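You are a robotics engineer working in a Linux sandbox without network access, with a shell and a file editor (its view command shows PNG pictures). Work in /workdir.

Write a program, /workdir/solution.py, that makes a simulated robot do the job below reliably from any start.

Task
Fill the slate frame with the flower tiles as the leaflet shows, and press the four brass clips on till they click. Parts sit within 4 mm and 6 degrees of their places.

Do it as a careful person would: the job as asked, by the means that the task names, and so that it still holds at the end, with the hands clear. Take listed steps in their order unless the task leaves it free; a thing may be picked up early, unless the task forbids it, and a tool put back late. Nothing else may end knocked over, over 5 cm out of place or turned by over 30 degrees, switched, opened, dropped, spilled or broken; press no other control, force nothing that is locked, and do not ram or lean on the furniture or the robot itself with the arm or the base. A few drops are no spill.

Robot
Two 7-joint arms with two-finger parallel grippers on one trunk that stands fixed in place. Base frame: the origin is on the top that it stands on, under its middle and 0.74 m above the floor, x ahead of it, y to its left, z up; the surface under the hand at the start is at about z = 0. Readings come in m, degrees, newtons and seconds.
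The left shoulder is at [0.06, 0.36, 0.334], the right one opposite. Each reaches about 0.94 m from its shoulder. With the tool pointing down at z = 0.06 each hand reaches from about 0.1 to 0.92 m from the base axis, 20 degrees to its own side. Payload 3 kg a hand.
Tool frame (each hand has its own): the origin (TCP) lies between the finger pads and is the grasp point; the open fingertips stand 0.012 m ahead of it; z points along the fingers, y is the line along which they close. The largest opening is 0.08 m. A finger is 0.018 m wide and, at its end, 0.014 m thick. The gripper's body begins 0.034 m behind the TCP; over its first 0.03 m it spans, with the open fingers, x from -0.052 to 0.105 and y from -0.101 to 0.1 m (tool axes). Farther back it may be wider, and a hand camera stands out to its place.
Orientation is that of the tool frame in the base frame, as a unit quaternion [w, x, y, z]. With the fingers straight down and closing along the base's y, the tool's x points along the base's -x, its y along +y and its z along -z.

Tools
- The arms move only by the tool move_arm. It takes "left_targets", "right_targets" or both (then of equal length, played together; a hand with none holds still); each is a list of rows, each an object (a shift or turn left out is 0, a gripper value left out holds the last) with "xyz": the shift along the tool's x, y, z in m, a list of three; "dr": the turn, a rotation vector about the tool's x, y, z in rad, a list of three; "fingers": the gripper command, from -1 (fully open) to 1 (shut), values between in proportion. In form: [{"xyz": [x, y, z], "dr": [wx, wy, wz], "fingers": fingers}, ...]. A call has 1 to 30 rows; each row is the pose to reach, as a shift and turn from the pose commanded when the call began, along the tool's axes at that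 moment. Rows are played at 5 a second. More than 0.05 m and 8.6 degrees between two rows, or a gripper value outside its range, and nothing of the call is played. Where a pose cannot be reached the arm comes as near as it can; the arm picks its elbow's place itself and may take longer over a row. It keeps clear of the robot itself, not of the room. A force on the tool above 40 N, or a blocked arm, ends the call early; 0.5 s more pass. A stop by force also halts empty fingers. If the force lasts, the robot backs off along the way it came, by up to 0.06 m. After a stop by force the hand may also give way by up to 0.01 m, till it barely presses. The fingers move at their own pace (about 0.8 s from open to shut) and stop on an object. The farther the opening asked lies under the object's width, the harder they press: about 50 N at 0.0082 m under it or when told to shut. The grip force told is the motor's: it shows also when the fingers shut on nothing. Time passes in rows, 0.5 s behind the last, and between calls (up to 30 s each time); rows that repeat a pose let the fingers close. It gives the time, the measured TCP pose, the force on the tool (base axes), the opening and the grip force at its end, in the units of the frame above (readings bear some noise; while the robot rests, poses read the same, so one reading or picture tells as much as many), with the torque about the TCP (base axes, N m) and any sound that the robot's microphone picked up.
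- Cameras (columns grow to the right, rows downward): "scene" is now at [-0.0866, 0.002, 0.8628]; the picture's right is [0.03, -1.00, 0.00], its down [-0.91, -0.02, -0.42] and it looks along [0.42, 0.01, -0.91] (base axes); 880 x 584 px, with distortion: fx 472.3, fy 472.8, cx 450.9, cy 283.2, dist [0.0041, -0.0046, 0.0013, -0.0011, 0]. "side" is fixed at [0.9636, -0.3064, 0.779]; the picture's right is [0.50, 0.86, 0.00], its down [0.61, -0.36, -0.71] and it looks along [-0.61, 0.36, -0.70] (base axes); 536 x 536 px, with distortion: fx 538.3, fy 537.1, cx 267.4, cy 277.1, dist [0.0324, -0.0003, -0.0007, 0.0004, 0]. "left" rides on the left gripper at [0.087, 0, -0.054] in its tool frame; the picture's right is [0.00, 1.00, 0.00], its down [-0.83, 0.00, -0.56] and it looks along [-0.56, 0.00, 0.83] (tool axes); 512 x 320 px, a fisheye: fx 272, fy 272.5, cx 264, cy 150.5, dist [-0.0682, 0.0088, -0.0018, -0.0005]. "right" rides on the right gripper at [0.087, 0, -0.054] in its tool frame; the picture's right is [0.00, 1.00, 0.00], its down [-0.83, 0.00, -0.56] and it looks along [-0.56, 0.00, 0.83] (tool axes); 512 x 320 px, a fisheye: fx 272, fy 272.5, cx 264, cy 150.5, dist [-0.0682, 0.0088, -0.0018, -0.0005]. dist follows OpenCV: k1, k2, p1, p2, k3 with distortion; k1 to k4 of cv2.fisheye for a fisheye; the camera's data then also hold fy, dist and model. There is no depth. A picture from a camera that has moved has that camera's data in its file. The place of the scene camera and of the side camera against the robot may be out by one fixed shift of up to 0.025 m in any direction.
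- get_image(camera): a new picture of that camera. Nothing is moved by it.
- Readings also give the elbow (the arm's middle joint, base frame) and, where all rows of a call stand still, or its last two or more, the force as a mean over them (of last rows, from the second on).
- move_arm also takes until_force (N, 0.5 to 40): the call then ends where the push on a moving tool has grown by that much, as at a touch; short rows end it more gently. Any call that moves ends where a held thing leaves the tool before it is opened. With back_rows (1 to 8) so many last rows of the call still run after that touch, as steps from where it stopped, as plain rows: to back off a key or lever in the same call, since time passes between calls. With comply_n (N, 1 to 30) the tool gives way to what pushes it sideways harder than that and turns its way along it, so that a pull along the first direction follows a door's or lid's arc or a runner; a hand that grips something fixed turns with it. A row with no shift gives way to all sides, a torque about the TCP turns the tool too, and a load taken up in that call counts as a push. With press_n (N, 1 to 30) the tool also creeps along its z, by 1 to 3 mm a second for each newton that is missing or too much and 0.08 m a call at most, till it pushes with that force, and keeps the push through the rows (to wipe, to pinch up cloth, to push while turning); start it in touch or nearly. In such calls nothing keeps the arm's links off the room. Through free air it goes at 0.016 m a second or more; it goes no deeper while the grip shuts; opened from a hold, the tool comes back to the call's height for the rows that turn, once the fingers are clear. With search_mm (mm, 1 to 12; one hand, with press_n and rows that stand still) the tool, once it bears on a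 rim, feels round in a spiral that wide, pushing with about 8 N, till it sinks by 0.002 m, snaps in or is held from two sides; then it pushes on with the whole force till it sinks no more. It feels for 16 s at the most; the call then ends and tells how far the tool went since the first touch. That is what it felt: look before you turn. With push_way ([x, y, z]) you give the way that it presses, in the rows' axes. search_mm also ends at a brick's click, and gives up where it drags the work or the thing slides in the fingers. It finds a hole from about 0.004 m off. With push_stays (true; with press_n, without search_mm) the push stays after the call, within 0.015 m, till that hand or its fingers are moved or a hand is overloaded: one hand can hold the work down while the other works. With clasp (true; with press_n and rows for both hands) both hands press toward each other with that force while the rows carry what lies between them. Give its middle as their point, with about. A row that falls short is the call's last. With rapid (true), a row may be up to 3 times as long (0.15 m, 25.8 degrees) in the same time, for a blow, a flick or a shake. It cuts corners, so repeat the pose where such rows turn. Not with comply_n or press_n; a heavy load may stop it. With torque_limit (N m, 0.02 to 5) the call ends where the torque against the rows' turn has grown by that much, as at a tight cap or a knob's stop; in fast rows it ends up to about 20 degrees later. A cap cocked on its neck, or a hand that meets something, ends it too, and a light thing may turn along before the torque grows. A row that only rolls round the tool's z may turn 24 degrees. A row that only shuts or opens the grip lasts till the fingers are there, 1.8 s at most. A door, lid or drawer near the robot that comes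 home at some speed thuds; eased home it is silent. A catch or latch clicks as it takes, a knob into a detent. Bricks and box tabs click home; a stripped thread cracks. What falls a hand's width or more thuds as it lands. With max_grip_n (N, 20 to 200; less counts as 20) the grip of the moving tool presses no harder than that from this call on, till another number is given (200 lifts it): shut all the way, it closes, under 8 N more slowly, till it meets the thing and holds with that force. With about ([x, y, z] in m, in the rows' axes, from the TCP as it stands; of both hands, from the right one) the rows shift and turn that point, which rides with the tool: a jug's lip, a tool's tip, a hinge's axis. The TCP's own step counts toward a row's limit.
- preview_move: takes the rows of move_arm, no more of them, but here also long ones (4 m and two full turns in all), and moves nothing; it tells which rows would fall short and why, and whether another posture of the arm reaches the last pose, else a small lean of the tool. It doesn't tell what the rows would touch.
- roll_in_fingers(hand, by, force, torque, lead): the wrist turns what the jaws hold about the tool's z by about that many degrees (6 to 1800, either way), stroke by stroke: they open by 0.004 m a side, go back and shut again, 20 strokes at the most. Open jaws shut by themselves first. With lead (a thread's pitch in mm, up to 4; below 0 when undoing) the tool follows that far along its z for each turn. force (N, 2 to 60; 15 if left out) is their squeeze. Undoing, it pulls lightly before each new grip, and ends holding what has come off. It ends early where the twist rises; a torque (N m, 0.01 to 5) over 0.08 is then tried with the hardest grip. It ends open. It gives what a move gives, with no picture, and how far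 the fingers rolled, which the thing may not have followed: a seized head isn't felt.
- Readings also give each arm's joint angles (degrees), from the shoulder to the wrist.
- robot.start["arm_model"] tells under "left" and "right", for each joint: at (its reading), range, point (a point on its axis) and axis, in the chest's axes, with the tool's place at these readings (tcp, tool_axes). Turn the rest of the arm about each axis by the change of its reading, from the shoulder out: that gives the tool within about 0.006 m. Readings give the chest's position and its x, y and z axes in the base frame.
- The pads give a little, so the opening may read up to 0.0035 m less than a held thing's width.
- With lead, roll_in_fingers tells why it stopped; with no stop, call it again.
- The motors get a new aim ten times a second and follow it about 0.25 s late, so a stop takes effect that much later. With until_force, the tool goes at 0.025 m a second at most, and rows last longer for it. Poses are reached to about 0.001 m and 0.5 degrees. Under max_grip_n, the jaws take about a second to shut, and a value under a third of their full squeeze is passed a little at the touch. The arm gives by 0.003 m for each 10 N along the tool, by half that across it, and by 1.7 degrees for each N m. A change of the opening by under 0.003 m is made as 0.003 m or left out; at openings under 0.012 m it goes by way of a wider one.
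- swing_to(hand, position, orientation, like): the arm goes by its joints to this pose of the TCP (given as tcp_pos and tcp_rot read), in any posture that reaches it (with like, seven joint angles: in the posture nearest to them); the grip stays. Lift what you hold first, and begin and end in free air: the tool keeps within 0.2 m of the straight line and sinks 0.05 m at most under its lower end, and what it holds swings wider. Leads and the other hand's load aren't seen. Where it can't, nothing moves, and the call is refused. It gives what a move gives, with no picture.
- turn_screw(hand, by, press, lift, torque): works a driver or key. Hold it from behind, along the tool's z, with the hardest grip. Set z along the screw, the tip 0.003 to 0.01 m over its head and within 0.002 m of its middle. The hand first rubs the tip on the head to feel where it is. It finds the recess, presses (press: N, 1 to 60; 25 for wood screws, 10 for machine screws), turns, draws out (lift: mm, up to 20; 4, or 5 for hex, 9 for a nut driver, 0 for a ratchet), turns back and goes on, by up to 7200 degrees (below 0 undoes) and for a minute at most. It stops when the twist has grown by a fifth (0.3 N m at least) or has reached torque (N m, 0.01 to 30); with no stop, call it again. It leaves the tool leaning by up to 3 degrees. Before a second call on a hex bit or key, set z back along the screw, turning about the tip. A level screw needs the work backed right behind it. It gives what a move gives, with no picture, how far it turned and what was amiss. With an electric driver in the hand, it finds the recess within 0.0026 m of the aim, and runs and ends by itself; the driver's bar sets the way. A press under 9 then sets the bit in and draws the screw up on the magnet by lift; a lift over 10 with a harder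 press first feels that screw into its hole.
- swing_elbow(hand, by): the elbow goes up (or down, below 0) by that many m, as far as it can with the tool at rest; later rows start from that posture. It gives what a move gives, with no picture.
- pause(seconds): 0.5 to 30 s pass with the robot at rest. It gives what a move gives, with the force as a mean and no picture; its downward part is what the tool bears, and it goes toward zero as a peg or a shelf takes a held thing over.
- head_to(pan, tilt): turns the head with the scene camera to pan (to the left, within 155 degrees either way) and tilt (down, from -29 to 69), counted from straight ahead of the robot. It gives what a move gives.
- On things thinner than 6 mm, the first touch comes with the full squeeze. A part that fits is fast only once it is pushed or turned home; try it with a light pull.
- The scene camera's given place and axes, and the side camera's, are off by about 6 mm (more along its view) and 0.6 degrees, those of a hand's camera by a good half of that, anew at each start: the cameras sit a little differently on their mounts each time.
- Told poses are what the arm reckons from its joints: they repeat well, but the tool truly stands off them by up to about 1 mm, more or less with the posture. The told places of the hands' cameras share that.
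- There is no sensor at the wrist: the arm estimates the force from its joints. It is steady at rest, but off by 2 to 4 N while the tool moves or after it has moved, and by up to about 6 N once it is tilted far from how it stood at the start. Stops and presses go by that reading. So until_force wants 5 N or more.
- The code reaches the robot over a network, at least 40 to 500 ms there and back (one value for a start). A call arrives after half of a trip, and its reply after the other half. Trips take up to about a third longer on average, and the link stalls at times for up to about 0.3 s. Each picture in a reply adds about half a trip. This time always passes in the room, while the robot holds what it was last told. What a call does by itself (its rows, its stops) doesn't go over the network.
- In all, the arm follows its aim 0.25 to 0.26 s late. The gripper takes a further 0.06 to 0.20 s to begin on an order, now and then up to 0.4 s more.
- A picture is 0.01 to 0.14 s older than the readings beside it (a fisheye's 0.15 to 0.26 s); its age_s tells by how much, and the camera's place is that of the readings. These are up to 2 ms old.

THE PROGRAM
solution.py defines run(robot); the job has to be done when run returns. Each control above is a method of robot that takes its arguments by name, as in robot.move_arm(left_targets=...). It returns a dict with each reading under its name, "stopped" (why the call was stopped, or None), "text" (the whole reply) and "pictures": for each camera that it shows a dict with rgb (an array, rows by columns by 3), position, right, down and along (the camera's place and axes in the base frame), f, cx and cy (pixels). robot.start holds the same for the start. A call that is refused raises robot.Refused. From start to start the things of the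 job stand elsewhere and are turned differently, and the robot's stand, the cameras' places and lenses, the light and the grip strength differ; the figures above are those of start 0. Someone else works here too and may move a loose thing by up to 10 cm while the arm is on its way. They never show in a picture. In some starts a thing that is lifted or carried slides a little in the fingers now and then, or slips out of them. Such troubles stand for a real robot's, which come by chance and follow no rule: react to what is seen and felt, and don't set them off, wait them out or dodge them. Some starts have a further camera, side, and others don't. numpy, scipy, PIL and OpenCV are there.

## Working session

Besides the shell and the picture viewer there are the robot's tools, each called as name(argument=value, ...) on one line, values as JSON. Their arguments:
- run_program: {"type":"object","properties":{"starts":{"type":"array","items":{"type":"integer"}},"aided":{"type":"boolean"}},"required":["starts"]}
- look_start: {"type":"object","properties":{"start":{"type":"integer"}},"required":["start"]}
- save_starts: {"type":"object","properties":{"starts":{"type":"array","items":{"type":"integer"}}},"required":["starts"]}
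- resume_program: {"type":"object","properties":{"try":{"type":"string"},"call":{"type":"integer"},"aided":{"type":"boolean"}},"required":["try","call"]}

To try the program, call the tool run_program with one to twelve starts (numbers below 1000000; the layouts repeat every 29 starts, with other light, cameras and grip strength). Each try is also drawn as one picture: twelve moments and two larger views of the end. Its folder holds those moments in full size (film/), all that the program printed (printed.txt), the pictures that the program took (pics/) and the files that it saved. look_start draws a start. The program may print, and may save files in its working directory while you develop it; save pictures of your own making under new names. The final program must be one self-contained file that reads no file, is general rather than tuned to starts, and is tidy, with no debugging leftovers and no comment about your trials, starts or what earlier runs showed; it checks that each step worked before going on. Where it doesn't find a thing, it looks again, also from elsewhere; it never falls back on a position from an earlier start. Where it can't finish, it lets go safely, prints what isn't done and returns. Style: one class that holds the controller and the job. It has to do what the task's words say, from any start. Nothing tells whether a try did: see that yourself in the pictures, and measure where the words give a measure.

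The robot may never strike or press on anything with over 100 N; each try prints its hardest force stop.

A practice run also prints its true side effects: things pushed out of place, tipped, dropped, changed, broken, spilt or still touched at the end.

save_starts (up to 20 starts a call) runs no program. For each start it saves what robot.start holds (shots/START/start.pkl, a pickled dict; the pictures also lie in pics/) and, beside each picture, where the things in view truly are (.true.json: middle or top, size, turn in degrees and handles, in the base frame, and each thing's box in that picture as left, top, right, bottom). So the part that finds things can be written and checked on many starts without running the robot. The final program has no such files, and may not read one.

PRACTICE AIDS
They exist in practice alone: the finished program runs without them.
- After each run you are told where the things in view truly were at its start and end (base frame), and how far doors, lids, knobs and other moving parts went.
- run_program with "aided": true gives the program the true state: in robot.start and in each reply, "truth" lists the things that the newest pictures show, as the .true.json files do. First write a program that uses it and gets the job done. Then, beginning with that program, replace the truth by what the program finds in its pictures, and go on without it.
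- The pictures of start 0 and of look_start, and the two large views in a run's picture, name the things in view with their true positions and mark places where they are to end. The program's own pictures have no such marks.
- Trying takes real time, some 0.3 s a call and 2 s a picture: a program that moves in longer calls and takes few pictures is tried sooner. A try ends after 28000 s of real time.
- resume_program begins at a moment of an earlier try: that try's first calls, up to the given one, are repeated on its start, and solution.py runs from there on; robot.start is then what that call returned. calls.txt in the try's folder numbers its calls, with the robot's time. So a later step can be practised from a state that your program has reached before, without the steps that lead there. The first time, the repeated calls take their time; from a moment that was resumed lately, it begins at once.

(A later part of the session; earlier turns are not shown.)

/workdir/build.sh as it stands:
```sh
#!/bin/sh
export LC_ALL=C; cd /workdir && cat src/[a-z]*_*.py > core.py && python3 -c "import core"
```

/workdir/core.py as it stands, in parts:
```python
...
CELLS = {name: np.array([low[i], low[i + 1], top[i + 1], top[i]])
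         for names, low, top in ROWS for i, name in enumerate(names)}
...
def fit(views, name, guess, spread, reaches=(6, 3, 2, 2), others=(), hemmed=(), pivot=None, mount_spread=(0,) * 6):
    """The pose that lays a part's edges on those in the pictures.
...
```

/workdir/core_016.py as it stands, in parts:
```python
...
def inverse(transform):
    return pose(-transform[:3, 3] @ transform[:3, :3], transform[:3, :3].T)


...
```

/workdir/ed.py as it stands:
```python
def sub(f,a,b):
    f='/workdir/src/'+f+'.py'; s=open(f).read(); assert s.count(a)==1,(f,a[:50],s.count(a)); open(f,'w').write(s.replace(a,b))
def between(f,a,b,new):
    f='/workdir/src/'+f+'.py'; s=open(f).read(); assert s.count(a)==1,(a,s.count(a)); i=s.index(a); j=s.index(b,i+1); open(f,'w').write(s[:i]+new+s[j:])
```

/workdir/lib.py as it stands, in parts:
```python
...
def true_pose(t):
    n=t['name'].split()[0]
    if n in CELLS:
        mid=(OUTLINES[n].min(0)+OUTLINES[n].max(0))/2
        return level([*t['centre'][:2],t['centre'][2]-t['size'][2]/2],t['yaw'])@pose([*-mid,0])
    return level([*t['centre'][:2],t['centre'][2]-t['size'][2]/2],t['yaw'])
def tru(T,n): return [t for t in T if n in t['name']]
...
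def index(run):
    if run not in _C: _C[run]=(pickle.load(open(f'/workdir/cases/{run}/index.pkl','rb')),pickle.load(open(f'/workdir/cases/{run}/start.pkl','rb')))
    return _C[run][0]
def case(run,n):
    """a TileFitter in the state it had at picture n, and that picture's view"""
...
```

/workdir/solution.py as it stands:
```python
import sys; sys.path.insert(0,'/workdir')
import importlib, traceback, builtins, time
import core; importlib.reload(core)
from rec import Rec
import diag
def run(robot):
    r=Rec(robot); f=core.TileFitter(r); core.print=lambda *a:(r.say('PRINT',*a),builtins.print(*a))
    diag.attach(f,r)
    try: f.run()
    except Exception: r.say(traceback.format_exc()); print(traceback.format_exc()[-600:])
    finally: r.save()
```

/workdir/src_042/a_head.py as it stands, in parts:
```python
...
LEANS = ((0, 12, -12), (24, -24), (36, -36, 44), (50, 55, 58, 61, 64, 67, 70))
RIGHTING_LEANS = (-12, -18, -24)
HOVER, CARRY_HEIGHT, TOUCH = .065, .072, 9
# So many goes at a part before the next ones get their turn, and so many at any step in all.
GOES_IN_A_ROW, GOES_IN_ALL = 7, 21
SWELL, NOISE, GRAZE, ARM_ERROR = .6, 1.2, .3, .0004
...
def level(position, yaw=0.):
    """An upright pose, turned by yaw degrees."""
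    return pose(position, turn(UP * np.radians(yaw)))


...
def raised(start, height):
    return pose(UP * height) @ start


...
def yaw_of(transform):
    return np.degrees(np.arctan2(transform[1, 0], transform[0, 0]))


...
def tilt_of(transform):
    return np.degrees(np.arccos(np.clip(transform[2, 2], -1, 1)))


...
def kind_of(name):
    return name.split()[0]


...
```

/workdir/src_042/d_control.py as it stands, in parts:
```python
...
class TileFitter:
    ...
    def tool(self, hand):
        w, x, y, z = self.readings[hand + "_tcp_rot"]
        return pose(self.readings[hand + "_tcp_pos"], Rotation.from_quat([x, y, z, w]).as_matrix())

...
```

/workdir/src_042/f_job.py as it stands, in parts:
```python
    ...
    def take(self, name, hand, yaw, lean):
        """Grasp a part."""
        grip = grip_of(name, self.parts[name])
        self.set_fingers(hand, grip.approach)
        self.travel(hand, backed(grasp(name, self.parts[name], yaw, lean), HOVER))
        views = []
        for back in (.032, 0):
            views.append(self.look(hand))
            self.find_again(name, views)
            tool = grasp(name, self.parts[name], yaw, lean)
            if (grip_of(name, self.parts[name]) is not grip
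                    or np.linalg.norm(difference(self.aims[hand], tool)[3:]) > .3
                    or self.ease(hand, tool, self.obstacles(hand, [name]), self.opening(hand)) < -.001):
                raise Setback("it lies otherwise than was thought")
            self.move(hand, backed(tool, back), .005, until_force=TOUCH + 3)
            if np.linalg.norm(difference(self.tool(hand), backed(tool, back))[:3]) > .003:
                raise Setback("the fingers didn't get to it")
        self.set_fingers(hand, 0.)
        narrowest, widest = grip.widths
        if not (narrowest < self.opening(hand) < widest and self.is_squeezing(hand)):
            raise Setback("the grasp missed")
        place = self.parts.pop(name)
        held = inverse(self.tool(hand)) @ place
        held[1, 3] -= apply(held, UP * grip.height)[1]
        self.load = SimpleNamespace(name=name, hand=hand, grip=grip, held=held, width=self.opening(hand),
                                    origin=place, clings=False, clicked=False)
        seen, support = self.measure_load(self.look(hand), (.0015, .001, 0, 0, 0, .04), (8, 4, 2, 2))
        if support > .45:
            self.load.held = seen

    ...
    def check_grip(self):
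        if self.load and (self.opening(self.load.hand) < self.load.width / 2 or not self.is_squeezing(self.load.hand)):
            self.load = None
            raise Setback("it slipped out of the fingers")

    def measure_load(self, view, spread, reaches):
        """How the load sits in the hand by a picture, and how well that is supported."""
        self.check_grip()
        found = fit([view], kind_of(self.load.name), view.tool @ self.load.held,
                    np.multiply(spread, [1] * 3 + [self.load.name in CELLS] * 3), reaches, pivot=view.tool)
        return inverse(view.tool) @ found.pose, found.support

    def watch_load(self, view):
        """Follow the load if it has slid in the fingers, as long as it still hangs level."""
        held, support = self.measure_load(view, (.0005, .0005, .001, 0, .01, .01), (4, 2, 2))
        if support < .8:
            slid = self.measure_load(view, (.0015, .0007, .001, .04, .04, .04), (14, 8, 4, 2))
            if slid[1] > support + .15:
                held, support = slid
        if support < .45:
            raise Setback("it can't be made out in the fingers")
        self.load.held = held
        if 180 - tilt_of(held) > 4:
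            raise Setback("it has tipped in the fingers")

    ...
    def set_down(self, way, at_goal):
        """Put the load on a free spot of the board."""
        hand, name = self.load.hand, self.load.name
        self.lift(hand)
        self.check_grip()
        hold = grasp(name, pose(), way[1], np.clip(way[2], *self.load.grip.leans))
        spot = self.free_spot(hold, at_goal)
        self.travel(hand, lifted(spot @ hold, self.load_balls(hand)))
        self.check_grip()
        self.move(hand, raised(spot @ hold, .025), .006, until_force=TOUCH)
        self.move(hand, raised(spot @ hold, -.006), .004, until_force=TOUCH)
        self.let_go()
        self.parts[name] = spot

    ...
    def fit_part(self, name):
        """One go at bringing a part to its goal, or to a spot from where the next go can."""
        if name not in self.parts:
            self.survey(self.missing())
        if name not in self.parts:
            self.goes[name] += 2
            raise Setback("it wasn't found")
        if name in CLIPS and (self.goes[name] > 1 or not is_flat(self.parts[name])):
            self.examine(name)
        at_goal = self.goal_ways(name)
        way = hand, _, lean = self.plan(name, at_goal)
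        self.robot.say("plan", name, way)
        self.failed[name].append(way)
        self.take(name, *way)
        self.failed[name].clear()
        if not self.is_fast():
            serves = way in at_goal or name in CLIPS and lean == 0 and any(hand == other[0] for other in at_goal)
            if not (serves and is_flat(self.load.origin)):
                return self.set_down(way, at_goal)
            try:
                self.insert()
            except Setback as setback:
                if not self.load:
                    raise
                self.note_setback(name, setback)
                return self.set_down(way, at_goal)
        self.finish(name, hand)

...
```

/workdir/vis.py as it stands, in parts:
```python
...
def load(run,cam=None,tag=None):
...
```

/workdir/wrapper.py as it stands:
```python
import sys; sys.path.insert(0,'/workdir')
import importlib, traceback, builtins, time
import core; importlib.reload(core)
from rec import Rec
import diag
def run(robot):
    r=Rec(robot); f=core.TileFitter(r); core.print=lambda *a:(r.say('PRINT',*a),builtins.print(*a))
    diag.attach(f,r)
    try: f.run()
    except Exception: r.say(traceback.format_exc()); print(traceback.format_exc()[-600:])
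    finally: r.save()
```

```bash
cd /workdir && cat src/e_look.py lib.py h4.py h2.py diag.py
```

```text
    def take_turn(self, hand):
        """Get the other arm out of this one's way."""
        self.park(other_hand(hand))

    # ------------------------------------------------------------------------------ looking

    def gaze(self, hand, targets):
        """A picture from the first of some tool poses that the arm gets to, as a list of one or none."""
        for target in targets:
            angles = posture(self.arms[hand], target)
            if angles is None or self.clearance(hand, angles, self.obstacles(hand), self.opening(hand),
                                                self.load_balls(hand)) < .015:
                continue
            try:
                self.travel(hand, target)
            except Setback:
                continue
            return [self.look(hand)]
        return []

    def others(self, name):
        """The tiles and clips that may hide some of a part."""
        found = [(kind_of(other), place) for other, place in self.parts.items() if other not in (name, "frame")]
        if self.load and self.load.name != name:
            found.append((kind_of(self.load.name), self.tool(self.load.hand) @ self.load.held))
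        return found

    def bears(self, place):
        """Whether there may be something at a level place to lie on."""
        if "frame" not in self.parts:
            return True
        spot = (inverse(self.parts["frame"]) @ place)[:3, 3]
        beside = outside(OUTLINES["frame"], spot)
        if place[2, 3] < BOARD_TOP + FLOOR / 2:
            return beside > .005
        return beside < 0 and (place[2, 3] > BOARD_TOP + FLOOR + .001
                               or any(outside(CELLS[name], spot) < 0 for name in self.missing(TILE_ORDER)))

    def settled(self, views, name, guess):
        """A part's fit from a rough guess. If it seems to lie flat, it is put on the nearest surface."""
        kind = kind_of(name)
        others = [(other, place) for other, place in self.others(name) if .025 < apart(place, guess) < .2]
        tilting = .15 * (not is_flat(guess))
        spread = {"frame": (.01, .01, .003, .05, .05, .05), "clip": (.006, .006, .008, tilting, tilting, 0)}.get(
            kind, (.006, .006, .008, .15, .15, .1))
        found = fit(views, kind, guess, spread, (9, 5, 3, 2), others)
        eye, origin = views[-1].camera[:3, 3], found.pose[:3, 3]
        places = [level(eye + (origin - eye) * (eye[2] - z) / (eye[2] - origin[2]), yaw_of(found.pose))
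                  for z in sorted(SURFACES, key=lambda z: abs(z - origin[2]))]
        places = [place for place in places if kind == "frame" or self.bears(place)]
        if places and tilt_of(found.pose) < (3 if kind == "frame" else 7):
            flat = fit(views, kind, places[0], np.multiply(spread, (1, 1, 0, 0, 0, 1)), (4, 2, 2), others)
            if flat.support > found.support - .2:
                return flat
        return found

    def mapped(self, view):
        """A picture's top view and the masks of the surfaces in it."""
        if not hasattr(view, "flat"):
            view.flat = top_view(view)
            if view.hand not in self.woods:
                self.woods[view.hand] = wood_tint(view.flat)
            view.masks = surfaces(view.flat, self.woods[view.hand])
        return view.flat, view.masks

    def is_on_table(self, name, place):
        """Whether a place is where a part may be, and not a patch of the floor or a picture on the leaflet."""
        near = kind_of(name) != "clip" or apart(place, self.parts["frame"]) < .5
        return near and .08 < place[0, 3] < self.leaflet[0, 3] + .01 and abs(place[1, 3]) < .7

    def recognise(self, view, name):
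        """What a picture shows that is shaped and coloured like a part, as fits with a merit."""
        found = []
        for poses in sightings(*self.mapped(view), kind_of(name))[:6 if kind_of(name) == "clip" else 3]:
            for guess, misfit in poses:
                if misfit < min(poses[0][1] + .0007, .006) and self.is_on_table(name, guess):
                    result = self.settled([view], name, guess)
                    result.merit = result.support - 100 * misfit - .2 * slant(view, guess)
                    result.eye = view.camera[:3, 3]
                    found += [result] * bool(result.support > .5 and self.is_new(name, result))
        return sorted(found, key=lambda result: -result.merit)

    def overview(self, hand, shift):
        """Pictures straight down on this hand's half of the board."""
        self.take_turn(hand)
        self.set_fingers(hand, 0.)
        side, views = np.sign(self.arms[hand].points[0, 1]), []
        for y in (.39, .13):
            views += self.gaze(hand, lookouts(side * y + shift[1], shift[0]))
        return views[::-1]

    def survey(self, names):
        """Find parts on the board, looking from other places too while some are missing or keep failing."""
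        views = []
        for rounds, shift in enumerate(((0, 0), (-.04, .08), (.03, -.08)), 1):
            views += [view for hand in HANDS for view in self.overview(hand, shift)]
            feet = [x for view in views for x in leaflet_foot(*self.mapped(view))]
            if len(feet) > 50:
                self.leaflet = level((np.median(feet), 0, 0))
            if self.leaflet is SAFE_BOUND:
                continue
            self.parts = {name: place for name, place in self.parts.items() if name not in names}
            seen = {kind: [found for view in views for found in self.recognise(view, kind)]
                    for kind in set(map(kind_of, names))}
            for name in names:
                self.pick_sighting(name, seen[kind_of(name)], views)
            if all(name in self.parts and self.goes[name] < 4 * rounds for name in names):
                break
        self.pair_clips()

    def credit(self, name, found):
        """How believable a fit is: borne out by the pictures, resting on something, and best of all lying flat."""
        lowest = apply(found.pose, body_of(kind_of(name)))[:, 2].min()
        afloat = min(abs(lowest - z) for z in SURFACES
                     if z == 0 or name == "frame" or self.bears(level([*found.pose[:2, 3], z])))
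        return found.support + .1 * is_flat(found.pose) - 25 * max(0., afloat - .002)

    def pick_sighting(self, name, seen, views):
        """Note the place of a part: of the sightings like the best one, that which all the views bear out best."""
        rivals = []
        for sighting in sorted(seen, key=lambda sighting: -sighting.merit):
            near = sorted((view for view in views if slant(view, sighting.pose) < 1.2),
                          key=lambda view: -slant(view, sighting.pose))
            alike = not rivals or apart(sighting.pose, rivals[0].pose) < .03
            if alike and len(rivals) < 8 and self.is_new(name, sighting):
                found = self.settled(near, name, sighting.pose) if near else sighting
                found.eye = sighting.eye
                rivals += [found] * self.is_new(name, found)
        if rivals:
            self.parts[name] = max(rivals, key=lambda rival: self.credit(name, rival)).pose

    def is_new(self, name, found):
        """Whether the line of sight to a sighting misses all the other tiles and clips that are known."""
        beyond = 2 * found.pose[:3, 3] - found.eye
        return name == "frame" or all(
            segment_distance(apply(place, np.outer((0, grip_of(other).height), UP)), found.eye, beyond).min() > .017
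            for other, place in self.others(name))

    def pair_clips(self):
        """Name the loose clips after the free pins, the nearest pairs first."""
        names = self.missing(CLIPS) if "frame" in self.parts else []
        loose = {name: self.parts.pop(name) for name in names if name in self.parts}
        for name, old in sorted(product(names, loose), key=lambda pair: apart(self.goal(pair[0]), loose[pair[1]])):
            if name not in self.parts and old in loose:
                self.parts[name] = loose.pop(old)

    def look_round(self, hand, place, ahead=.02, heights=(.15, .19), leans=(10, 25)):
        """Pictures of a place from all the sides that the hand can turn to."""
        self.take_turn(hand)
        centre, foot = place[:3, 3], self.arms[hand].points[0]
        bearing, views = np.arctan2(centre[1] - foot[1], centre[0] - foot[0]), []
        for offset in (-80, -10, 60, 130, 185):
            yaw = bearing - np.radians(offset) * np.sign(foot[1])
            views += self.gaze(hand, [
                pose(centre + turn(UP * yaw) @ [ahead, 0, 0] + turn(UP * bearing) @ [out, 0, height],
                     pointing(np.degrees(yaw), lean))
                for height, out, lean in product(heights, (0, .05, -.05), leans)])
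        return views

    def examine(self, name):
        """Look at a clip closely from several sides, to tell which way up it lies."""
        place, views = self.parts[name], []
        for hand in sorted(HANDS, key=lambda hand: abs(apart(place, pose(self.arms[hand].points[0])) - .5)):
            if len(views) < 3:
                self.set_fingers(hand, FULL_OPENING)
                views += self.look_round(hand, place, -.015, (.08, .11), (0, 15))
        self.pick_sighting(name, [found for view in views for found in self.recognise(view, name)
                                  if apart(found.pose, place) < .04], views)

    def calibrate(self, hand):
        """Learn how the camera sits on the hand from pictures of the frame, and return them."""
        views = self.look_round(hand, self.parts["frame"])
        frame = self.parts["frame"]
        frame = pose([*frame[:2, 3], BOARD_TOP], frame[:3, :3])
        found = fit(views, "frame", frame, (.01, .01, .0005, .05, .05, .05), (14, 8, 4, 2.5, 2.5),
                    self.others("frame"), mount_spread=(.004,) * 3 + (.008,) * 3)
        if len(views) < 3 or found.support < .45:
            raise Setback("the frame wasn't seen well enough")
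        self.mount_errors[hand] = difference(pose(), nudged(nudged(pose(), self.mount_errors[hand]), found.mount))
        self.place_frame(found.pose)
        for view in views:
            view.camera = nudged(view.camera, found.mount)
        return views

    def place_frame(self, frame):
        """Note where the frame is, the same way round as before; what is fitted to it goes with it."""
        self.parts["frame"] = frame @ level((0, 0, 0), 180 * (frame[:3, 0] @ self.frame_axis < 0))
        self.frame_axis = self.parts["frame"][:3, 0]
        self.parts.update({name: self.goal(name) for name in self.fitted})

    def follow_frame(self, view):
        """Bring the frame's place up to date from a close picture, or else look for it from above."""
        last = self.parts["frame"]
        spread, others = np.array([.002, .002, 0, 0, 0, .01]), self.others("frame")
        found = fit([view], "frame", last, spread, (5, 3, 2, 2), others)
        if found.support < .65:
            shifted = fit([view], "frame", last, 4 * spread, (20, 12, 6, 3, 2), others)
            found = shifted if shifted.support > .75 else found
        if found.support > .45:
            return self.place_frame(found.pose)
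        self.ready = False
        self.lift(view.hand)
        for above in self.gaze(view.hand, lookouts(last[1, 3])):
            for found in self.recognise(above, "frame")[:1]:
                self.place_frame(found.pose)
        raise Setback("the frame isn't where it was")
import pickle,time,sys
from core import *
from dev import q2R
np.set_printoptions(precision=2,suppress=True,linewidth=200)
U=np.array([1e3]*3+[57.3]*3)
def readlog(run):
    import gzip,os
    p=f'/workdir/runs/{run}/rec.pkl'
    return pickle.load(open(p,'rb') if os.path.exists(p) else gzip.open(p+'.gz'))
def views(L,errs=None):
    s=L[0]['out']; M={h:inverse(pose(s[h+'_tcp_pos'],q2R(s[h+'_tcp_rot'])))@camera_pose(s['pictures'][h]) for h in HANDS}; V={}
    for l in L:
        if l['call']=='get_image' and l['args']['camera'] in HANDS:
            h=l['args']['camera']; v=make_view(h,l['out']['pictures'][h],M[h],(errs or {}).get(h,np.zeros(6)),l['st'][h+'_grip_width'])
            v.hand=h; v.truth=l['out'].get('truth'); v.tag=l['tag']; v.n=l['n']; V[l['n']]=v
    return V
def true_pose(t):
    n=t['name'].split()[0]
    if n in CELLS:
        mid=(OUTLINES[n].min(0)+OUTLINES[n].max(0))/2
        return level([*t['centre'][:2],t['centre'][2]-t['size'][2]/2],t['yaw'])@pose([*-mid,0])
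    return level([*t['centre'][:2],t['centre'][2]-t['size'][2]/2],t['yaw'])
def tru(T,n): return [t for t in T if n in t['name']]
def overlay(v,results,Z=3,gain=1.,amp=10):
    im=cv2.resize(np.clip(v.rgb*gain,0,255).astype('u1'),None,fx=Z,fy=Z,interpolation=cv2.INTER_CUBIC)[:,:,::-1].copy()
    for r in results:
        for i,e in r.edges.items():
            if e.view is v:
                res=((project(v,apply(r.pose,e.local),pose(r.step[14+3*i:17+3*i])@nudged(v.camera,r.mount))-e.pixels)*e.across).sum(1)
                for p,a,b in zip(e.pixels,e.across,res):
                    p=(p+.5)*Z-.5; cv2.circle(im,tuple(np.rint(p).astype(int)),1,(0,255,0),-1); cv2.line(im,tuple(np.rint(p).astype(int)),tuple(np.rint(p+a*b*amp).astype(int)),(0,0,255),1)
    return im
_C={}
def index(run):
    if run not in _C: _C[run]=(pickle.load(open(f'/workdir/cases/{run}/index.pkl','rb')),pickle.load(open(f'/workdir/cases/{run}/start.pkl','rb')))
    return _C[run][0]
def case(run,n):
    """a TileFitter in the state it had at picture n, and that picture's view"""
    import copy
    from types import SimpleNamespace as NS
    c=index(run)[n]; f=TileFitter(NS(start=_C[run][1],say=lambda *a:None))
    f.__dict__.update(copy.deepcopy(c['snap'])); f.readings.update(c['st']); h=c['hand']
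    p=dict(c['pic'],rgb=cv2.imread(f'/workdir/cases/{run}/{n}.png')[:,:,::-1].copy())
    v=make_view(h,p,f.told_mounts[h],f.mount_errors[h],f.opening(h)); v.n=n; v.truth=c['truth']; f.truth=c['truth']
    return f,v
def sheet(I,cols=2):
    I=list(I)
    while len(I)%cols: I.append(0*I[0])
    cv2.imwrite('/workdir/v/a.png',np.vstack([np.hstack(I[i:i+cols]) for i in range(0,len(I),cols)]))
def shot(v,rs=(),Z=2,label=''):
    im=overlay(v,rs,Z,gain=min(2.5,150/np.percentile(v.rgb,70)),amp=5); cv2.putText(im,f'{v.n} {label}',(5,25),0,.7,(255,255,255),2); return im
import re,glob,collections,sys
D=collections.defaultdict(list)
for f in sorted(glob.glob('runs/02[89]_*/trace.txt')+glob.glob('runs/0[34]?_*/trace.txt')):
    way=None
    for l in open(f):
        m=re.match(r"plan (\w+) \('(\w+)', (\d+), (-?\d+)\)",l)
        if m: way=m.groups()
        m=re.match(r'# take \S+ (\w+) sup (\S+) held.*head (\S+) tilt \S+ ERR \[(.*?)\] dyaw (\S+) tilt (\d+)/(\d+)',l)
        if m and way and way[0]==m[1] and way[3]=='0':
            tw=(float(m[3])+float(m[5])-int(way[2])+180)%360-180
            D[m[1]].append((int(way[2]),round(tw),float(m[2]),round(float(m[5])),f[5:17]))
for k,v in D.items(): print(k,len(v),[x for x in v if (abs(x[1])>4 or x[2]<.6) and '042_start120' not in x[4]])
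print([x[::4] for x in D['green'] if x[0]%180==60 and '120' not in x[4]])
import re,glob,numpy as np,collections
D=collections.defaultdict(list)
for f in sorted(glob.glob('runs/02[89]_*/trace.txt')+glob.glob('runs/03[1-9]_*/trace.txt')):
    for l in open(f):
        m=re.match(r'# watch_load \S+ (\w+) (?:\d )?sup (\S+) held.*ERR \[(.*?)\] dyaw (\S+)',l)
        if m: D[m[1]].append((float(m[2]),*map(float,m[3].split()),float(m[4]),f[5:17]))
for k,v in D.items():
    a=np.array([x[:5] for x in v]); h=np.hypot(a[:,1],a[:,2])
    print(k,len(v),'sup',np.percentile(a[:,0],[0,10,50]).round(2),'xy',np.percentile(h,[50,90,100]).round(1),'z',np.percentile(np.abs(a[:,3]),[50,90,100]).round(1),[(x[5],round(float(e),1)) for x,e in zip(v,h) if e>2.5][:6])
"""dev only: logs estimates against the truth"""
import numpy as np, core, time
from core import *
U=np.array([1e3]*3+[57.3]*3)
def true_pose(t):
    n=t['name'].split()[0]
    if n in CELLS:
        mid=(OUTLINES[n].min(0)+OUTLINES[n].max(0))/2
        return level([*t['centre'][:2],t['centre'][2]-t['size'][2]/2],t['yaw'])@pose([*-mid,0])
    return level([*t['centre'][:2],t['centre'][2]-t['size'][2]/2],t['yaw'])
def err(r,name,p):
    T=[t for t in (r.truth or []) if {'frame':'slate'}.get(name,kind_of(name)) in t['name']]
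    if not T: return ''
    t=min(T,key=lambda t:apart(true_pose(t),p)); g=true_pose(t)
    return 'ERR %s dyaw %.1f tilt %.0f/%d'%(((p[:3,3]-g[:3,3])*1e3).round(1),0 if 'clip' in name else (yaw_of(p)-yaw_of(g)+180)%360-180,tilt_of(p),t['tilt'])
def attach(f,r):
    np.set_printoptions(precision=2,suppress=True,linewidth=200)
    fit0=core.fit; last={}
    def fit(*a,**k):
        last['r']=fit0(*a,**k); return last['r']
    core.fit=fit
    def wrap(n,after):
        g=getattr(f,n)
        def h(*a,**k):
            r.tag=n; t=time.process_time()
            try: return g(*a,**k)
            finally:
                try: r.say('#',n,'%.1fs'%(time.process_time()-t),after(*a,**k))
                except Exception as e: r.say('#',n,'diag',repr(e))
        setattr(f,n,h)
    wrap('survey',lambda names:'foot %.3f\n'%f.leaflet[0,3]+'\n'.join('#   %s %s %s'%(n,(f.parts[n][:3,3]*1e3).round(0),err(r,n,f.parts[n])) if n in f.parts else '#   %s MISSING'%n for n in names))
    wrap('calibrate',lambda h:'%s sup %.2f mount %s %s'%(h,last['r'].support,f.mount_errors[h]*U,err(r,'frame',f.parts['frame'])))
    wrap('follow_frame',lambda v:'sup %.2f at %s %.2f %s'%(last['r'].support,f.parts['frame'][:2,3]*1e3,yaw_of(f.parts['frame']),err(r,'frame',f.parts['frame'])))
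    wrap('find_again',lambda n,v:'%s lastsup %.2f %s'%(n,last['r'].support,err(r,n,f.parts[n])))
    def ld(*a):
        l=f.load; d=difference(inverse(pose(UP*grip_of(l.name).height,pointing(heading(inverse(l.held))))),l.held)
        return '%s sup %.2f held %s head %.1f tilt %.1f %s'%(l.name,last['r'].support,l.held[:3,3]*1e3,heading(inverse(l.held)),180-tilt_of(l.held),err(r,l.name,f.tool(l.hand)@l.held))
    wrap('watch_load',ld); wrap('take',ld)
    wrap('plan',lambda n,a:n); wrap('free_spot',lambda *a:'')
    look0=f.look
    def look(h):
        v=look0(h); r.log[-1]['snap']=snapshot(f); return v
    f.look=look
def snapshot(f):
    import copy,traceback
    d=copy.deepcopy({k:getattr(f,k) for k in ('mount_errors','aims','woods','leaflet','parts','fitted','load','frame_axis')})
    d['stack']=[x.name for x in traceback.extract_stack() if x.filename.endswith('core.py')]
    return d
```

```bash
cd /workdir && cat > k1.py <<'EOF'
import sys,glob,os
from lib import *
# take's measure_load: old spread against wide one, on all saved 'take' pictures after the grasp
rows=[]
for d in sorted(glob.glob('cases/0[34]*')):
    run=os.path.basename(d)
    try: I=index(run)
    except Exception as e: continue
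    for n,c in I.items():
        s=c['snap']
        if not s or not s.get('load') or s['stack'][-1]!='take' and 'take' not in s['stack']: continue
        if s['load'].name not in CELLS or not c['truth']: continue
        f,v=case(run,n); name=f.load.name
        T=tru(v.truth,name)
        if not T: continue
        g=true_pose(T[0]); out=[]
        if T[0]['tilt']>3: continue
        def e(h): 
            p=v.tool@h; return round(np.hypot(*(p-g)[:2,3])*1e3,1),round((yaw_of(p)-yaw_of(g)+180)%360-180,1)
        h0=f.load.held
        a=fit([v],name,v.tool@h0,(.0015,.001,0,0,0,.04),(8,4,2,2),pivot=v.tool)
        b=fit([v],name,v.tool@h0,(.0015,.001,0,0,0,.15),(24,14,8,4,2,2),pivot=v.tool)
        cs=[fit([v],name,v.tool@level((0,0,0),y)@h0,(.0015,.001,0,0,0,.04),(8,4,2,2),pivot=v.tool) for y in (0,-6,6,-12,12,-18,18)]
        c=max(cs,key=lambda r:r.support+.1*(r is cs[0]))
        rows.append((run,n,name,e(h0),*[(round(r.support,2),*e(inverse(v.tool)@r.pose)) for r in (a,b,c)]))
import pickle; pickle.dump(rows,open('k1.pkl','wb'))
print(len(rows))
for j,l in ((4,'old'),(5,'wide'),(6,'multi')):
    A=np.array([r[j] for r in rows]); print(l,'sup',np.percentile(A[:,0],[0,5,50]),'xy',np.percentile(A[:,1],[50,95,100]),'yaw',np.percentile(abs(A[:,2]),[50,95,100]))
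for r in rows:
    if max(abs(x[2]) for x in r[4:])>2.5 and not ('120' in r[0] and r[1]>500): print(str(r).replace('np.float64','').replace('(','').replace(')','|').replace(',',''))
EOF
OMP_NUM_THREADS=1 timeout 560 python3 k1.py | head -50
```

```text
468
old sup [0.   0.45 1.  ] xy [1.  2.4 5.7] yaw [ 0.3   2.79 14.7 ]
wide sup [0.   0.78 1.  ] xy [0.9  2.76 8.1 ] yaw [0.3 1.1 8.4]
multi sup [0.   0.81 1.  ] xy [0.9  2.36 6.2 ] yaw [0.3 0.9 2.9]
'031_start69' 150 'red' 2.2| -0.2|| 1.0| 0.9| 0.1|| 0.57| 1.8| -5.9|| 1.0| 0.9| 0.1|||
'032_start44' 224 'green' 0.9| -9.1|| 0.49| 0.9| -8.2|| 1.0| 0.6| 0.4|| 1.0| 0.7| 0.3|||
'032_start52' 188 'orange' 0.7| 0.8|| 0.33| 0.7| 1.0|| 0.83| 8.1| 8.4|| 0.33| 0.7| 1.0|||
'032_start58' 230 'orange' 1.4| 0.7|| 0.73| 2.3| 2.9|| 0.71| 2.2| 3.1|| 0.73| 2.3| 2.9|||
'033_start44' 221 'green' 2.0| -10.2|| 0.49| 1.8| -9.0|| 1.0| 1.8| 0.5|| 1.0| 1.8| 0.3|||
'034_start61' 173 'purple' 4.4| -0.2|| 0.75| 3.9| 0.2|| 0.59| 5.1| -5.0|| 0.75| 3.9| 0.2|||
'035_start88' 123 'red' 1.5| -0.1|| 1.0| 1.0| -0.1|| 0.47| 2.5| -4.4|| 1.0| 1.0| -0.1|||
'035_start89' 203 'red' 2.0| -0.2|| 0.97| 1.1| -0.0|| 0.58| 2.6| -4.5|| 0.97| 1.1| -0.0|||
'035_start89' 476 'blue' 2.6| 0.0|| 0.0 2.6| 0.0|| 0.0 3.2| -4.6|| 0.0 2.6| 0.0|||
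'035_start94' 139 'red' 1.8| -0.1|| 0.74| 2.0| -2.6|| 0.94| 3.2| 0.1|| 0.74| 2.0| -2.6|||
'035_start97' 187 'teal' 1.8| -0.1|| 1.0| 1.2| 0.1|| 0.59| 3.3| -5.3|| 1.0| 1.2| 0.1|||
'037_start102' 223 'green' 1.8| -10.7|| 0.41| 1.7| -9.5|| 1.0| 1.3| 0.6|| 1.0| 1.3| 0.5|||
'042_start114' 266 'yellow' 1.0| -0.1|| 0.91| 0.4| -0.3|| 0.65| 1.9| -3.0|| 0.91| 0.4| -0.3|||
'042_start119' 102 'red' 1.7| -0.7|| 0.89| 0.8| -0.3|| 0.51| 1.6| 3.0|| 0.89| 0.8| -0.3|||
'042_start120' 348 'green' 1.7| -13.4|| 0.33| 1.7| -12.8|| 1.0| 0.5| 0.6|| 1.0| 0.5| 0.4|||
'042_start120' 381 'green' 1.9| -15.1|| 0.27| 2.0| -13.9|| 1.0| 0.8| 0.3|| 1.0| 0.8| 0.2|||
'042_start120' 414 'green' 1.7| -15.5|| 0.33| 1.8| -14.0|| 1.0| 0.6| -0.0|| 1.0| 0.6| -0.1|||
'042_start120' 447 'green' 1.5| -15.0|| 0.33| 1.6| -13.9|| 1.0| 0.3| 0.3|| 1.0| 0.3| 0.2|||
'042_start120' 480 'green' 2.5| -15.2|| 0.33| 2.6| -13.9|| 1.0| 0.9| 0.4|| 1.0| 0.9| 0.3|||
```

```bash
cd /workdir && cp -r src src_042b && python3 - <<'EOF'
from ed import *
between('f_job','    def measure_load(','    def watch_load(','''    def measure_load(self, view, spread, reaches, twists=(0,)):
        """How the load sits in the hand by a picture, and how well that is supported; it may have twisted."""
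        self.check_grip()
        is_tile = self.load.name in CELLS
        fits = [fit([view], kind_of(self.load.name), view.tool @ level((0, 0, 0), twist) @ self.load.held,
                    np.multiply(spread, [1] * 3 + [is_tile] * 3), reaches, pivot=view.tool)
                for twist in twists if is_tile or twist == 0]
        found = max(fits, key=lambda result: result.support + .1 * (result is fits[0]))
        return inverse(view.tool) @ found.pose, found.support

''')
sub('f_job','(.0015, .001, 0, 0, 0, .04), (8, 4, 2, 2))','(.0015, .001, 0, 0, 0, .04), (8, 4, 2, 2), TWISTS)')
sub('f_job','(14, 8, 4, 2))\n            if slid','(14, 8, 4, 2), TWISTS)\n            if slid')
sub('a_head','RIGHTING_LEANS = (-12, -18, -24)\n','RIGHTING_LEANS = (-12, -18, -24)\n# By about so many degrees a tile may turn as the fingers shut on its flower.\nTWISTS = (0, -6, 6, -12, 12, -18, 18)\n')
sub('f_job','''        self.take(name, *way)
        self.failed[name].clear()
''','''        self.take(name, *way)
''')
sub('f_job','''                return self.set_down(way, at_goal)
            try:''','''                self.failed[name].clear()
                return self.set_down(way, at_goal)
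            try:''')
sub('f_job','''raised(spot @ hold, -.006), .004, until_force''','''raised(spot @ hold, -.006), .0025, until_force''')
EOF
./build.sh && cat > k2.py <<'EOF'
import sys,glob,os,core
from lib import *
rows=[]
for d in sorted(glob.glob('cases/0[34]*')):
    run=os.path.basename(d)
    I=index(run); prev=None
    for n,c in I.items():
        s=c['snap']
        first=prev!='insert'; prev='insert' if s and 'insert' in s['stack'] else None
        if not s or not s.get('load') or 'insert' not in s['stack'] or not first: continue
        if s['load'].name not in CELLS or not c['truth']: continue
        out=[]
        for tw in ((0,),TWISTS):
            f,v=case(run,n); name=f.load.name
            T=tru(v.truth,name)
            if not T: break
            g=true_pose(T[0]); keep=core.TWISTS; core.TWISTS=tw; msg=''
            try: f.watch_load(v)
            except Setback as e: msg=str(e)[:12]
            core.TWISTS=keep
            p=v.tool@f.load.held if f.load else g
            out.append((round(float(np.hypot(*(p-g)[:2,3]))*1e3,1),round(float((yaw_of(p)-yaw_of(g)+180)%360-180),1),msg))
        if len(out)==2: rows.append((run,n,name,T[0]['tilt'],*out))
print(len(rows))
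for r in rows:
    if (r[4]!=r[5] or r[5][2] or abs(r[5][1])>2.5) and not ('120' in r[0] and r[1]>460): print(r)
EOF
OMP_NUM_THREADS=1 timeout 560 python3 k2.py | head -50
```

```text
368
('031_start61', 127, 'purple', 0, (0.0, 0.0, 'it slipped o'), (0.0, 0.0, 'it slipped o'))
('031_start61', 197, 'orange', 0, (0.0, 0.0, 'it slipped o'), (0.0, 0.0, 'it slipped o'))
('031_start61', 328, 'green', 0, (0.0, 0.0, 'it slipped o'), (0.0, 0.0, 'it slipped o'))
('031_start63', 86, 'teal', 0, (0.0, 0.0, 'it slipped o'), (0.0, 0.0, 'it slipped o'))
('031_start63', 187, 'orange', 0, (0.0, 0.0, 'it slipped o'), (0.0, 0.0, 'it slipped o'))
('031_start63', 308, 'yellow', 0, (0.0, 0.0, 'it slipped o'), (0.0, 0.0, 'it slipped o'))
('031_start69', 106, 'red', 0, (0.0, 0.0, 'it slipped o'), (0.0, 0.0, 'it slipped o'))
('031_start69', 227, 'orange', 0, (0.0, 0.0, 'it slipped o'), (0.0, 0.0, 'it slipped o'))
('031_start70', 172, 'orange', 0, (0.0, 0.0, 'it slipped o'), (0.0, 0.0, 'it slipped o'))
('031_start70', 221, 'orange', 0, (0.0, 0.0, 'it slipped o'), (0.0, 0.0, 'it slipped o'))
('033_start44', 225, 'green', 1, (1.1, -2.1, 'it has tippe'), (1.1, -2.1, 'it has tippe'))
('033_start55', 167, 'yellow', 3, (1.3, 2.8, ''), (1.3, 2.8, ''))
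('034_start61', 130, 'purple', 0, (0.0, 0.0, 'it slipped o'), (0.0, 0.0, 'it slipped o'))
('034_start69', 103, 'red', 0, (0.0, 0.0, 'it slipped o'), (0.0, 0.0, 'it slipped o'))
('034_start70', 203, 'yellow', 0, (0.0, 0.0, 'it slipped o'), (0.0, 0.0, 'it slipped o'))
('035_start89', 164, 'red', 8, (2.7, -1.9, 'it has tippe'), (2.7, -1.9, 'it has tippe'))
('035_start95', 326, 'yellow', 2, (0.7, 2.8, ''), (0.7, 2.8, ''))
('037_start102', 227, 'green', 1, (1.4, -1.8, 'it has tippe'), (1.4, -1.8, 'it has tippe'))
('042_start112', 176, 'yellow', 0, (0.9, 0.6, ''), (0.4, 2.6, ''))
('042_start117', 79, 'teal', 4, (0.2, -2.8, ''), (0.2, -2.8, ''))
('042_start120', 352, 'green', 2, (1.0, -2.4, 'it has tippe'), (1.0, -2.4, 'it has tippe'))
('042_start120', 385, 'green', 2, (1.2, -2.4, 'it has tippe'), (1.2, -2.4, 'it has tippe'))
('042_start120', 418, 'green', 2, (1.6, -2.4, 'it has tippe'), (1.6, -0.8, ''))
('042_start120', 451, 'green', 2, (1.1, -2.8, 'it has tippe'), (1.0, -1.2, 'it has tippe'))
```

```bash
cd /workdir && python3 - <<'EOF'
from ed import *
sub('f_job','(14, 8, 4, 2), TWISTS)\n            if slid','(14, 8, 4, 2))\n            if slid')
EOF
./build.sh && cat > k3.py <<'EOF'
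from lib import *
for run,a,b in [('042_start120',348,352),('042_start120',381,385),('042_start120',414,418),('042_start120',447,451),('037_start102',223,227),('033_start44',221,225)]:
    f,v=case(run,a); h,s=f.measure_load(v,(.0015,.001,0,0,0,.04),(8,4,2,2),TWISTS)
    f,v=case(run,b); f.load.held=h; msg=''
    try: f.watch_load(v)
    except Setback as e: msg=str(e)
    g=true_pose(tru(v.truth,'green')[0]); p=v.tool@f.load.held
    print(run,a,round(s,2),((p-g)[:3,3]*1e3).round(1),round((yaw_of(p)-yaw_of(g)+180)%360-180,1),round(180-tilt_of(f.load.held),1),msg)
EOF
OMP_NUM_THREADS=1 python3 k3.py
```

```text
042_start120 348 1.0 [ 0.1 -0.2 -0.7] -0.1 0.5 
042_start120 381 1.0 [-0.1 -0.  -1.2] 0.3 0.5 
042_start120 414 1.0 [-0.6 -0.5 -1.2] 0.4 0.3 
042_start120 447 1.0 [-0.4  0.1 -1.2] 0.0 0.5 
037_start102 223 1.0 [-1.1  0.4 -0.6] 0.2 0.3 
033_start44 221 1.0 [-0.9  0.3 -0.7] -0.8 0.2 
```

```bash
cd /workdir && grep -n "follow_frame\|seat\|check \|PRINT" runs/042_start121/trace.txt | sed 's/  */ /g' | cut -c1-150 | head -50
```

```text
107:# follow_frame 0.0s sup 0.87 at [301.52 -67.86] -91.47 ERR [-0.5 0.1 0.4] dyaw 0.5 tilt 0/0
110:# follow_frame 0.0s sup 0.79 at [301.07 -68.43] -91.45 ERR [-0.9 -0.4 0.4] dyaw 0.5 tilt 0/0
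120:# follow_frame 0.0s sup 0.95 at [301.4 -67.98] -91.43 ERR [-0.6 0. 0.4] dyaw 0.6 tilt 0/0
121:seat teal 0.89 [-0.4 -1.7 0. -0. -0. 0.7]
145:# follow_frame 0.0s sup 0.77 at [301.2 -67.32] -91.83 ERR [-0.8 0.7 0.4] dyaw 0.2 tilt 0/0
148:# follow_frame 0.0s sup 0.68 at [301.39 -66.19] -91.60 ERR [-0.6 1.8 0.4] dyaw 0.4 tilt 0/0
158:# follow_frame 0.0s sup 0.91 at [301.49 -64.55] -91.77 ERR [-0.5 3.4 0.4] dyaw 0.2 tilt 0/0
159:seat red 1.0 [ 3.5 0.3 0. 0. -0. -0.2]
160:PRINT red: it isn't in its place
176:# follow_frame 0.0s sup 1.00 at [301.66 -67.22] -91.40 ERR [-0.3 0.8 0.4] dyaw 0.6 tilt 0/0
177:check teal 0.97 [ 1. -2.1 0.2 0.7 -0.6 -0.1]
178:check red 1.0 [ 0.5 0.4 -0.2 0.6 -1.4 -0.1]
196:# follow_frame 0.0s sup 1.00 at [301.35 -67.69] -91.38 ERR [-0.7 0.3 0.4] dyaw 0.6 tilt 0/0
199:# follow_frame 0.0s sup 1.00 at [301.12 -67.6 ] -91.37 ERR [-0.9 0.4 0.4] dyaw 0.6 tilt 0/0
209:# follow_frame 0.0s sup 1.00 at [301.42 -67.59] -91.37 ERR [-0.6 0.4 0.4] dyaw 0.6 tilt 0/0
210:seat purple 0.99 [-0.3 -0.7 0. -0. -0. 0.4]
229:# follow_frame 0.0s sup 1.00 at [301.56 -67.71] -91.52 ERR [-0.4 0.3 0.4] dyaw 0.5 tilt 0/0
232:# follow_frame 0.0s sup 1.00 at [301.4 -67.63] -91.51 ERR [-0.6 0.4 0.4] dyaw 0.5 tilt 0/0
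242:# follow_frame 0.0s sup 1.00 at [301.64 -67.72] -91.51 ERR [-0.4 0.3 0.4] dyaw 0.5 tilt 0/0
243:seat orange 1.0 [-0.5 -0.3 0. -0. -0. 0.1]
262:# follow_frame 0.0s sup 0.97 at [301.88 -67.97] -91.40 ERR [-0.1 0. 0.4] dyaw 0.6 tilt 0/0
265:# follow_frame 0.0s sup 0.85 at [302.42 -67.98] -91.38 ERR [0.4 0. 0.4] dyaw 0.6 tilt 0/0
273:# follow_frame 0.0s sup 1.00 at [302.19 -67.82] -91.37 ERR [0.2 0.2 0.4] dyaw 0.6 tilt 0/0
274:seat yellow 0.87 [-0.3 0.4 0. -0. -0. -0.1]
329:# follow_frame 0.0s sup 0.84 at [302.68 -67.76] -91.34 ERR [0.7 0.2 0.4] dyaw 0.7 tilt 0/0
332:# follow_frame 0.0s sup 0.81 at [302.75 -67.65] -91.32 ERR [0.7 0.4 0.4] dyaw 0.7 tilt 0/0
340:# follow_frame 0.0s sup 0.96 at [302.51 -67.45] -91.35 ERR [0.5 0.5 0.4] dyaw 0.7 tilt 0/0
341:seat green 1.0 [ 0.2 0.3 0. 0. -0. 0.1]
387:# follow_frame 0.0s sup 1.00 at [302.82 -68.31] -91.69 ERR [ 0.8 -0.3 0.4] dyaw 0.3 tilt 0/0
390:# follow_frame 0.0s sup 1.00 at [303.08 -68.67] -91.72 ERR [ 1.1 -0.7 0.4] dyaw 0.3 tilt 0/0
404:# follow_frame 0.0s sup 1.00 at [302.31 -68.65] -91.70 ERR [ 0.3 -0.6 0.4] dyaw 0.3 tilt 0/0
405:seat pink 0.94 [-0.4 0.4 0. 0. -0. -0.6]
424:# follow_frame 0.0s sup 1.00 at [302.25 -67.7 ] -91.71 ERR [0.3 0.3 0.4] dyaw 0.3 tilt 0/0
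427:# follow_frame 0.0s sup 0.99 at [302.43 -68.4 ] -91.72 ERR [ 0.4 -0.4 0.4] dyaw 0.3 tilt 0/0
435:# follow_frame 0.0s sup 1.00 at [302.29 -68.12] -91.69 ERR [ 0.3 -0.1 0.4] dyaw 0.3 tilt 0/0
436:seat blue 0.99 [-0.2 -0.7 0. 0. -0. 0.6]
454:# follow_frame 0.0s sup 1.00 at [301.83 -67.75] -91.55 ERR [-0.2 0.2 0.4] dyaw 0.4 tilt 0/0
455:check teal 1.0 [-0.1 0.2 -0.1 -0.1 0.7 0.5]
456:check red 1.0 [ 0.1 0.3 -0.3 0. 0.2 0.2]
457:check purple 1.0 [ 0.1 0.4 0.3 0.3 -1.8 0.3]
458:check orange 1.0 [-0.1 -0.3 -0.1 0.4 0.5 0.7]
459:check yellow 1.0 [-0.1 0. -0.2 -0.9 -0.6 -0.2]
460:check green 1.0 [-0. 0.2 -0.2 -0.3 -0.9 0.3]
461:check pink 1.0 [-0.3 0.4 0.2 -0.4 -0.9 -0. ]
462:check blue 1.0 [-0.6 -0.7 0.2 -1. 0.5 0.3]
485:# follow_frame 0.0s sup 1.00 at [301.78 -68.47] -91.63 ERR [-0.2 -0.5 0.4] dyaw 0.4 tilt 0/0
488:# follow_frame 0.0s sup 1.00 at [302.06 -68.83] -91.69 ERR [ 0.1 -0.8 0.4] dyaw 0.3 tilt 0/0
518:# follow_frame 0.0s sup 0.99 at [300.9 -68.23] -91.95 ERR [-1.1 -0.2 0.4] dyaw 0.0 tilt 0/0
521:# follow_frame 0.0s sup 1.00 at [300.89 -68.22] -91.91 ERR [-1.1 -0.2 0.4] dyaw 0.1 tilt 0/0
562:# follow_frame 0.0s sup 1.00 at [302.21 -68.35] -91.65 ERR [ 0.2 -0.3 0.4] dyaw 0.4 tilt 0/0
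```

```bash
cd /workdir && export OMP_NUM_THREADS=1; (timeout 560 python3 fake.py 0 15 > f0.txt 2>&1 & timeout 560 python3 fake.py 15 29 > f1.txt 2>&1; wait); cat f0.txt f1.txt | cut -c1-150 | head -60
```

```text
0 calls 338 drags 0 15s OK
1 calls 375 drags 0 16s OK
2 calls 310 drags 0 12s OK
3 calls 327 drags 0 14s OK
4 calls 330 drags 0 15s OK
5 calls 311 drags 0 14s OK
6 calls 430 drags 0 20s OK
7 calls 360 drags 0 16s OK
8 calls 457 drags 1 20s OK
9 calls 303 drags 0 12s OK
10 calls 376 drags 1 16s OK
11 calls 311 drags 0 14s OK
12 calls 345 drags 0 17s OK
13 calls 362 drags 1 16s OK
14 calls 377 drags 1 15s OK
15 calls 331 drags 0 16s OK
16 calls 356 drags 0 17s OK
17 calls 338 drags 0 17s OK
18 calls 343 drags 0 16s OK
19 calls 322 drags 0 14s OK
20 calls 314 drags 0 13s OK
21 calls 370 drags 1 16s OK
22 calls 383 drags 1 16s OK
23 calls 291 drags 0 11s OK
24 calls 346 drags 1 14s OK
25 calls 304 drags 0 13s OK
26 calls 295 drags 0 14s OK
27 calls 370 drags 0 20s OK
28 calls 316 drags 0 16s OK
```

```bash
cd /workdir && cp wrapper.py solution.py && cp -r src src_043
```

```text
(no output)
```

run_program(starts=[120], aided=true)

```text
start 120: the program ran to its end; ended at 839 s after 487 calls; force stops 0; side effects: none; picture: runs/043_start120/film.png
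truly, at the start (base frame, m): slate frame middle [0.307, -0.082, 0.028], turned -90.0 degrees; green flower tile middle [0.219, -0.425, 0.028], turned 90.0 degrees; yellow flower tile middle [0.356, 0.112, 0.026], turned -125.0 degrees; blue flower tile middle [0.35, -0.287, 0.028], turned 0.0 degrees; pink flower tile middle [0.233, 0.279, 0.026], turned 73.0 degrees; red flower tile middle [0.207, -0.28, 0.026], turned 39.0 degrees; teal flower tile middle [0.367, 0.279, 0.028], turned 100.0 degrees; orange flower tile middle [0.201, 0.15, 0.026], turned -102.0 degrees; purple flower tile middle [0.392, -0.475, 0.028], turned 139.0 degrees; brass clip middle [0.449, 0.112, 0.02], turned 57.0 degrees; brass clip middle [0.468, -0.228, 0.02], turned -99.0 degrees; brass clip middle [0.462, 0.057, 0.02], turned -28.0 degrees; brass clip middle [0.443, -0.278, 0.02], turned -77.0 degrees; tile panel leaflet middle [0.651, -0.035, 0.133], turned -88.0 degrees; rubber stamp middle [0.848, -0.26, 0.179], turned -90.0 degrees; panel ware board middle [0.362, -0.083, 0.006], turned -90.0 degrees
truly, at the end (base frame, m): slate frame middle [0.307, -0.083, 0.028], turned -90.0 degrees; green flower tile middle [0.283, -0.002, 0.044], turned -90.0 degrees; yellow flower tile middle [0.282, -0.055, 0.042], turned -90.0 degrees; blue flower tile middle [0.282, -0.112, 0.044], turned -90.0 degrees; pink flower tile middle [0.282, -0.164, 0.042], turned -90.0 degrees; red flower tile middle [0.33, -0.002, 0.042], turned -90.0 degrees; teal flower tile middle [0.331, -0.055, 0.044], turned -90.0 degrees; orange flower tile middle [0.331, -0.111, 0.042], turned -90.0 degrees; purple flower tile middle [0.334, -0.164, 0.044], turned -90.0 degrees; brass clip middle [0.243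, -0.027, 0.045], turned 75.0 degrees; brass clip middle [0.371, -0.139, 0.045], turned 38.0 degrees; brass clip middle [0.371, -0.027, 0.045], turned 15.0 degrees; brass clip middle [0.243, -0.139, 0.045], turned -10.0 degrees
teal: it lies otherwise than was thought
blue: it didn't go in
All tiles and clips are fitted.
```

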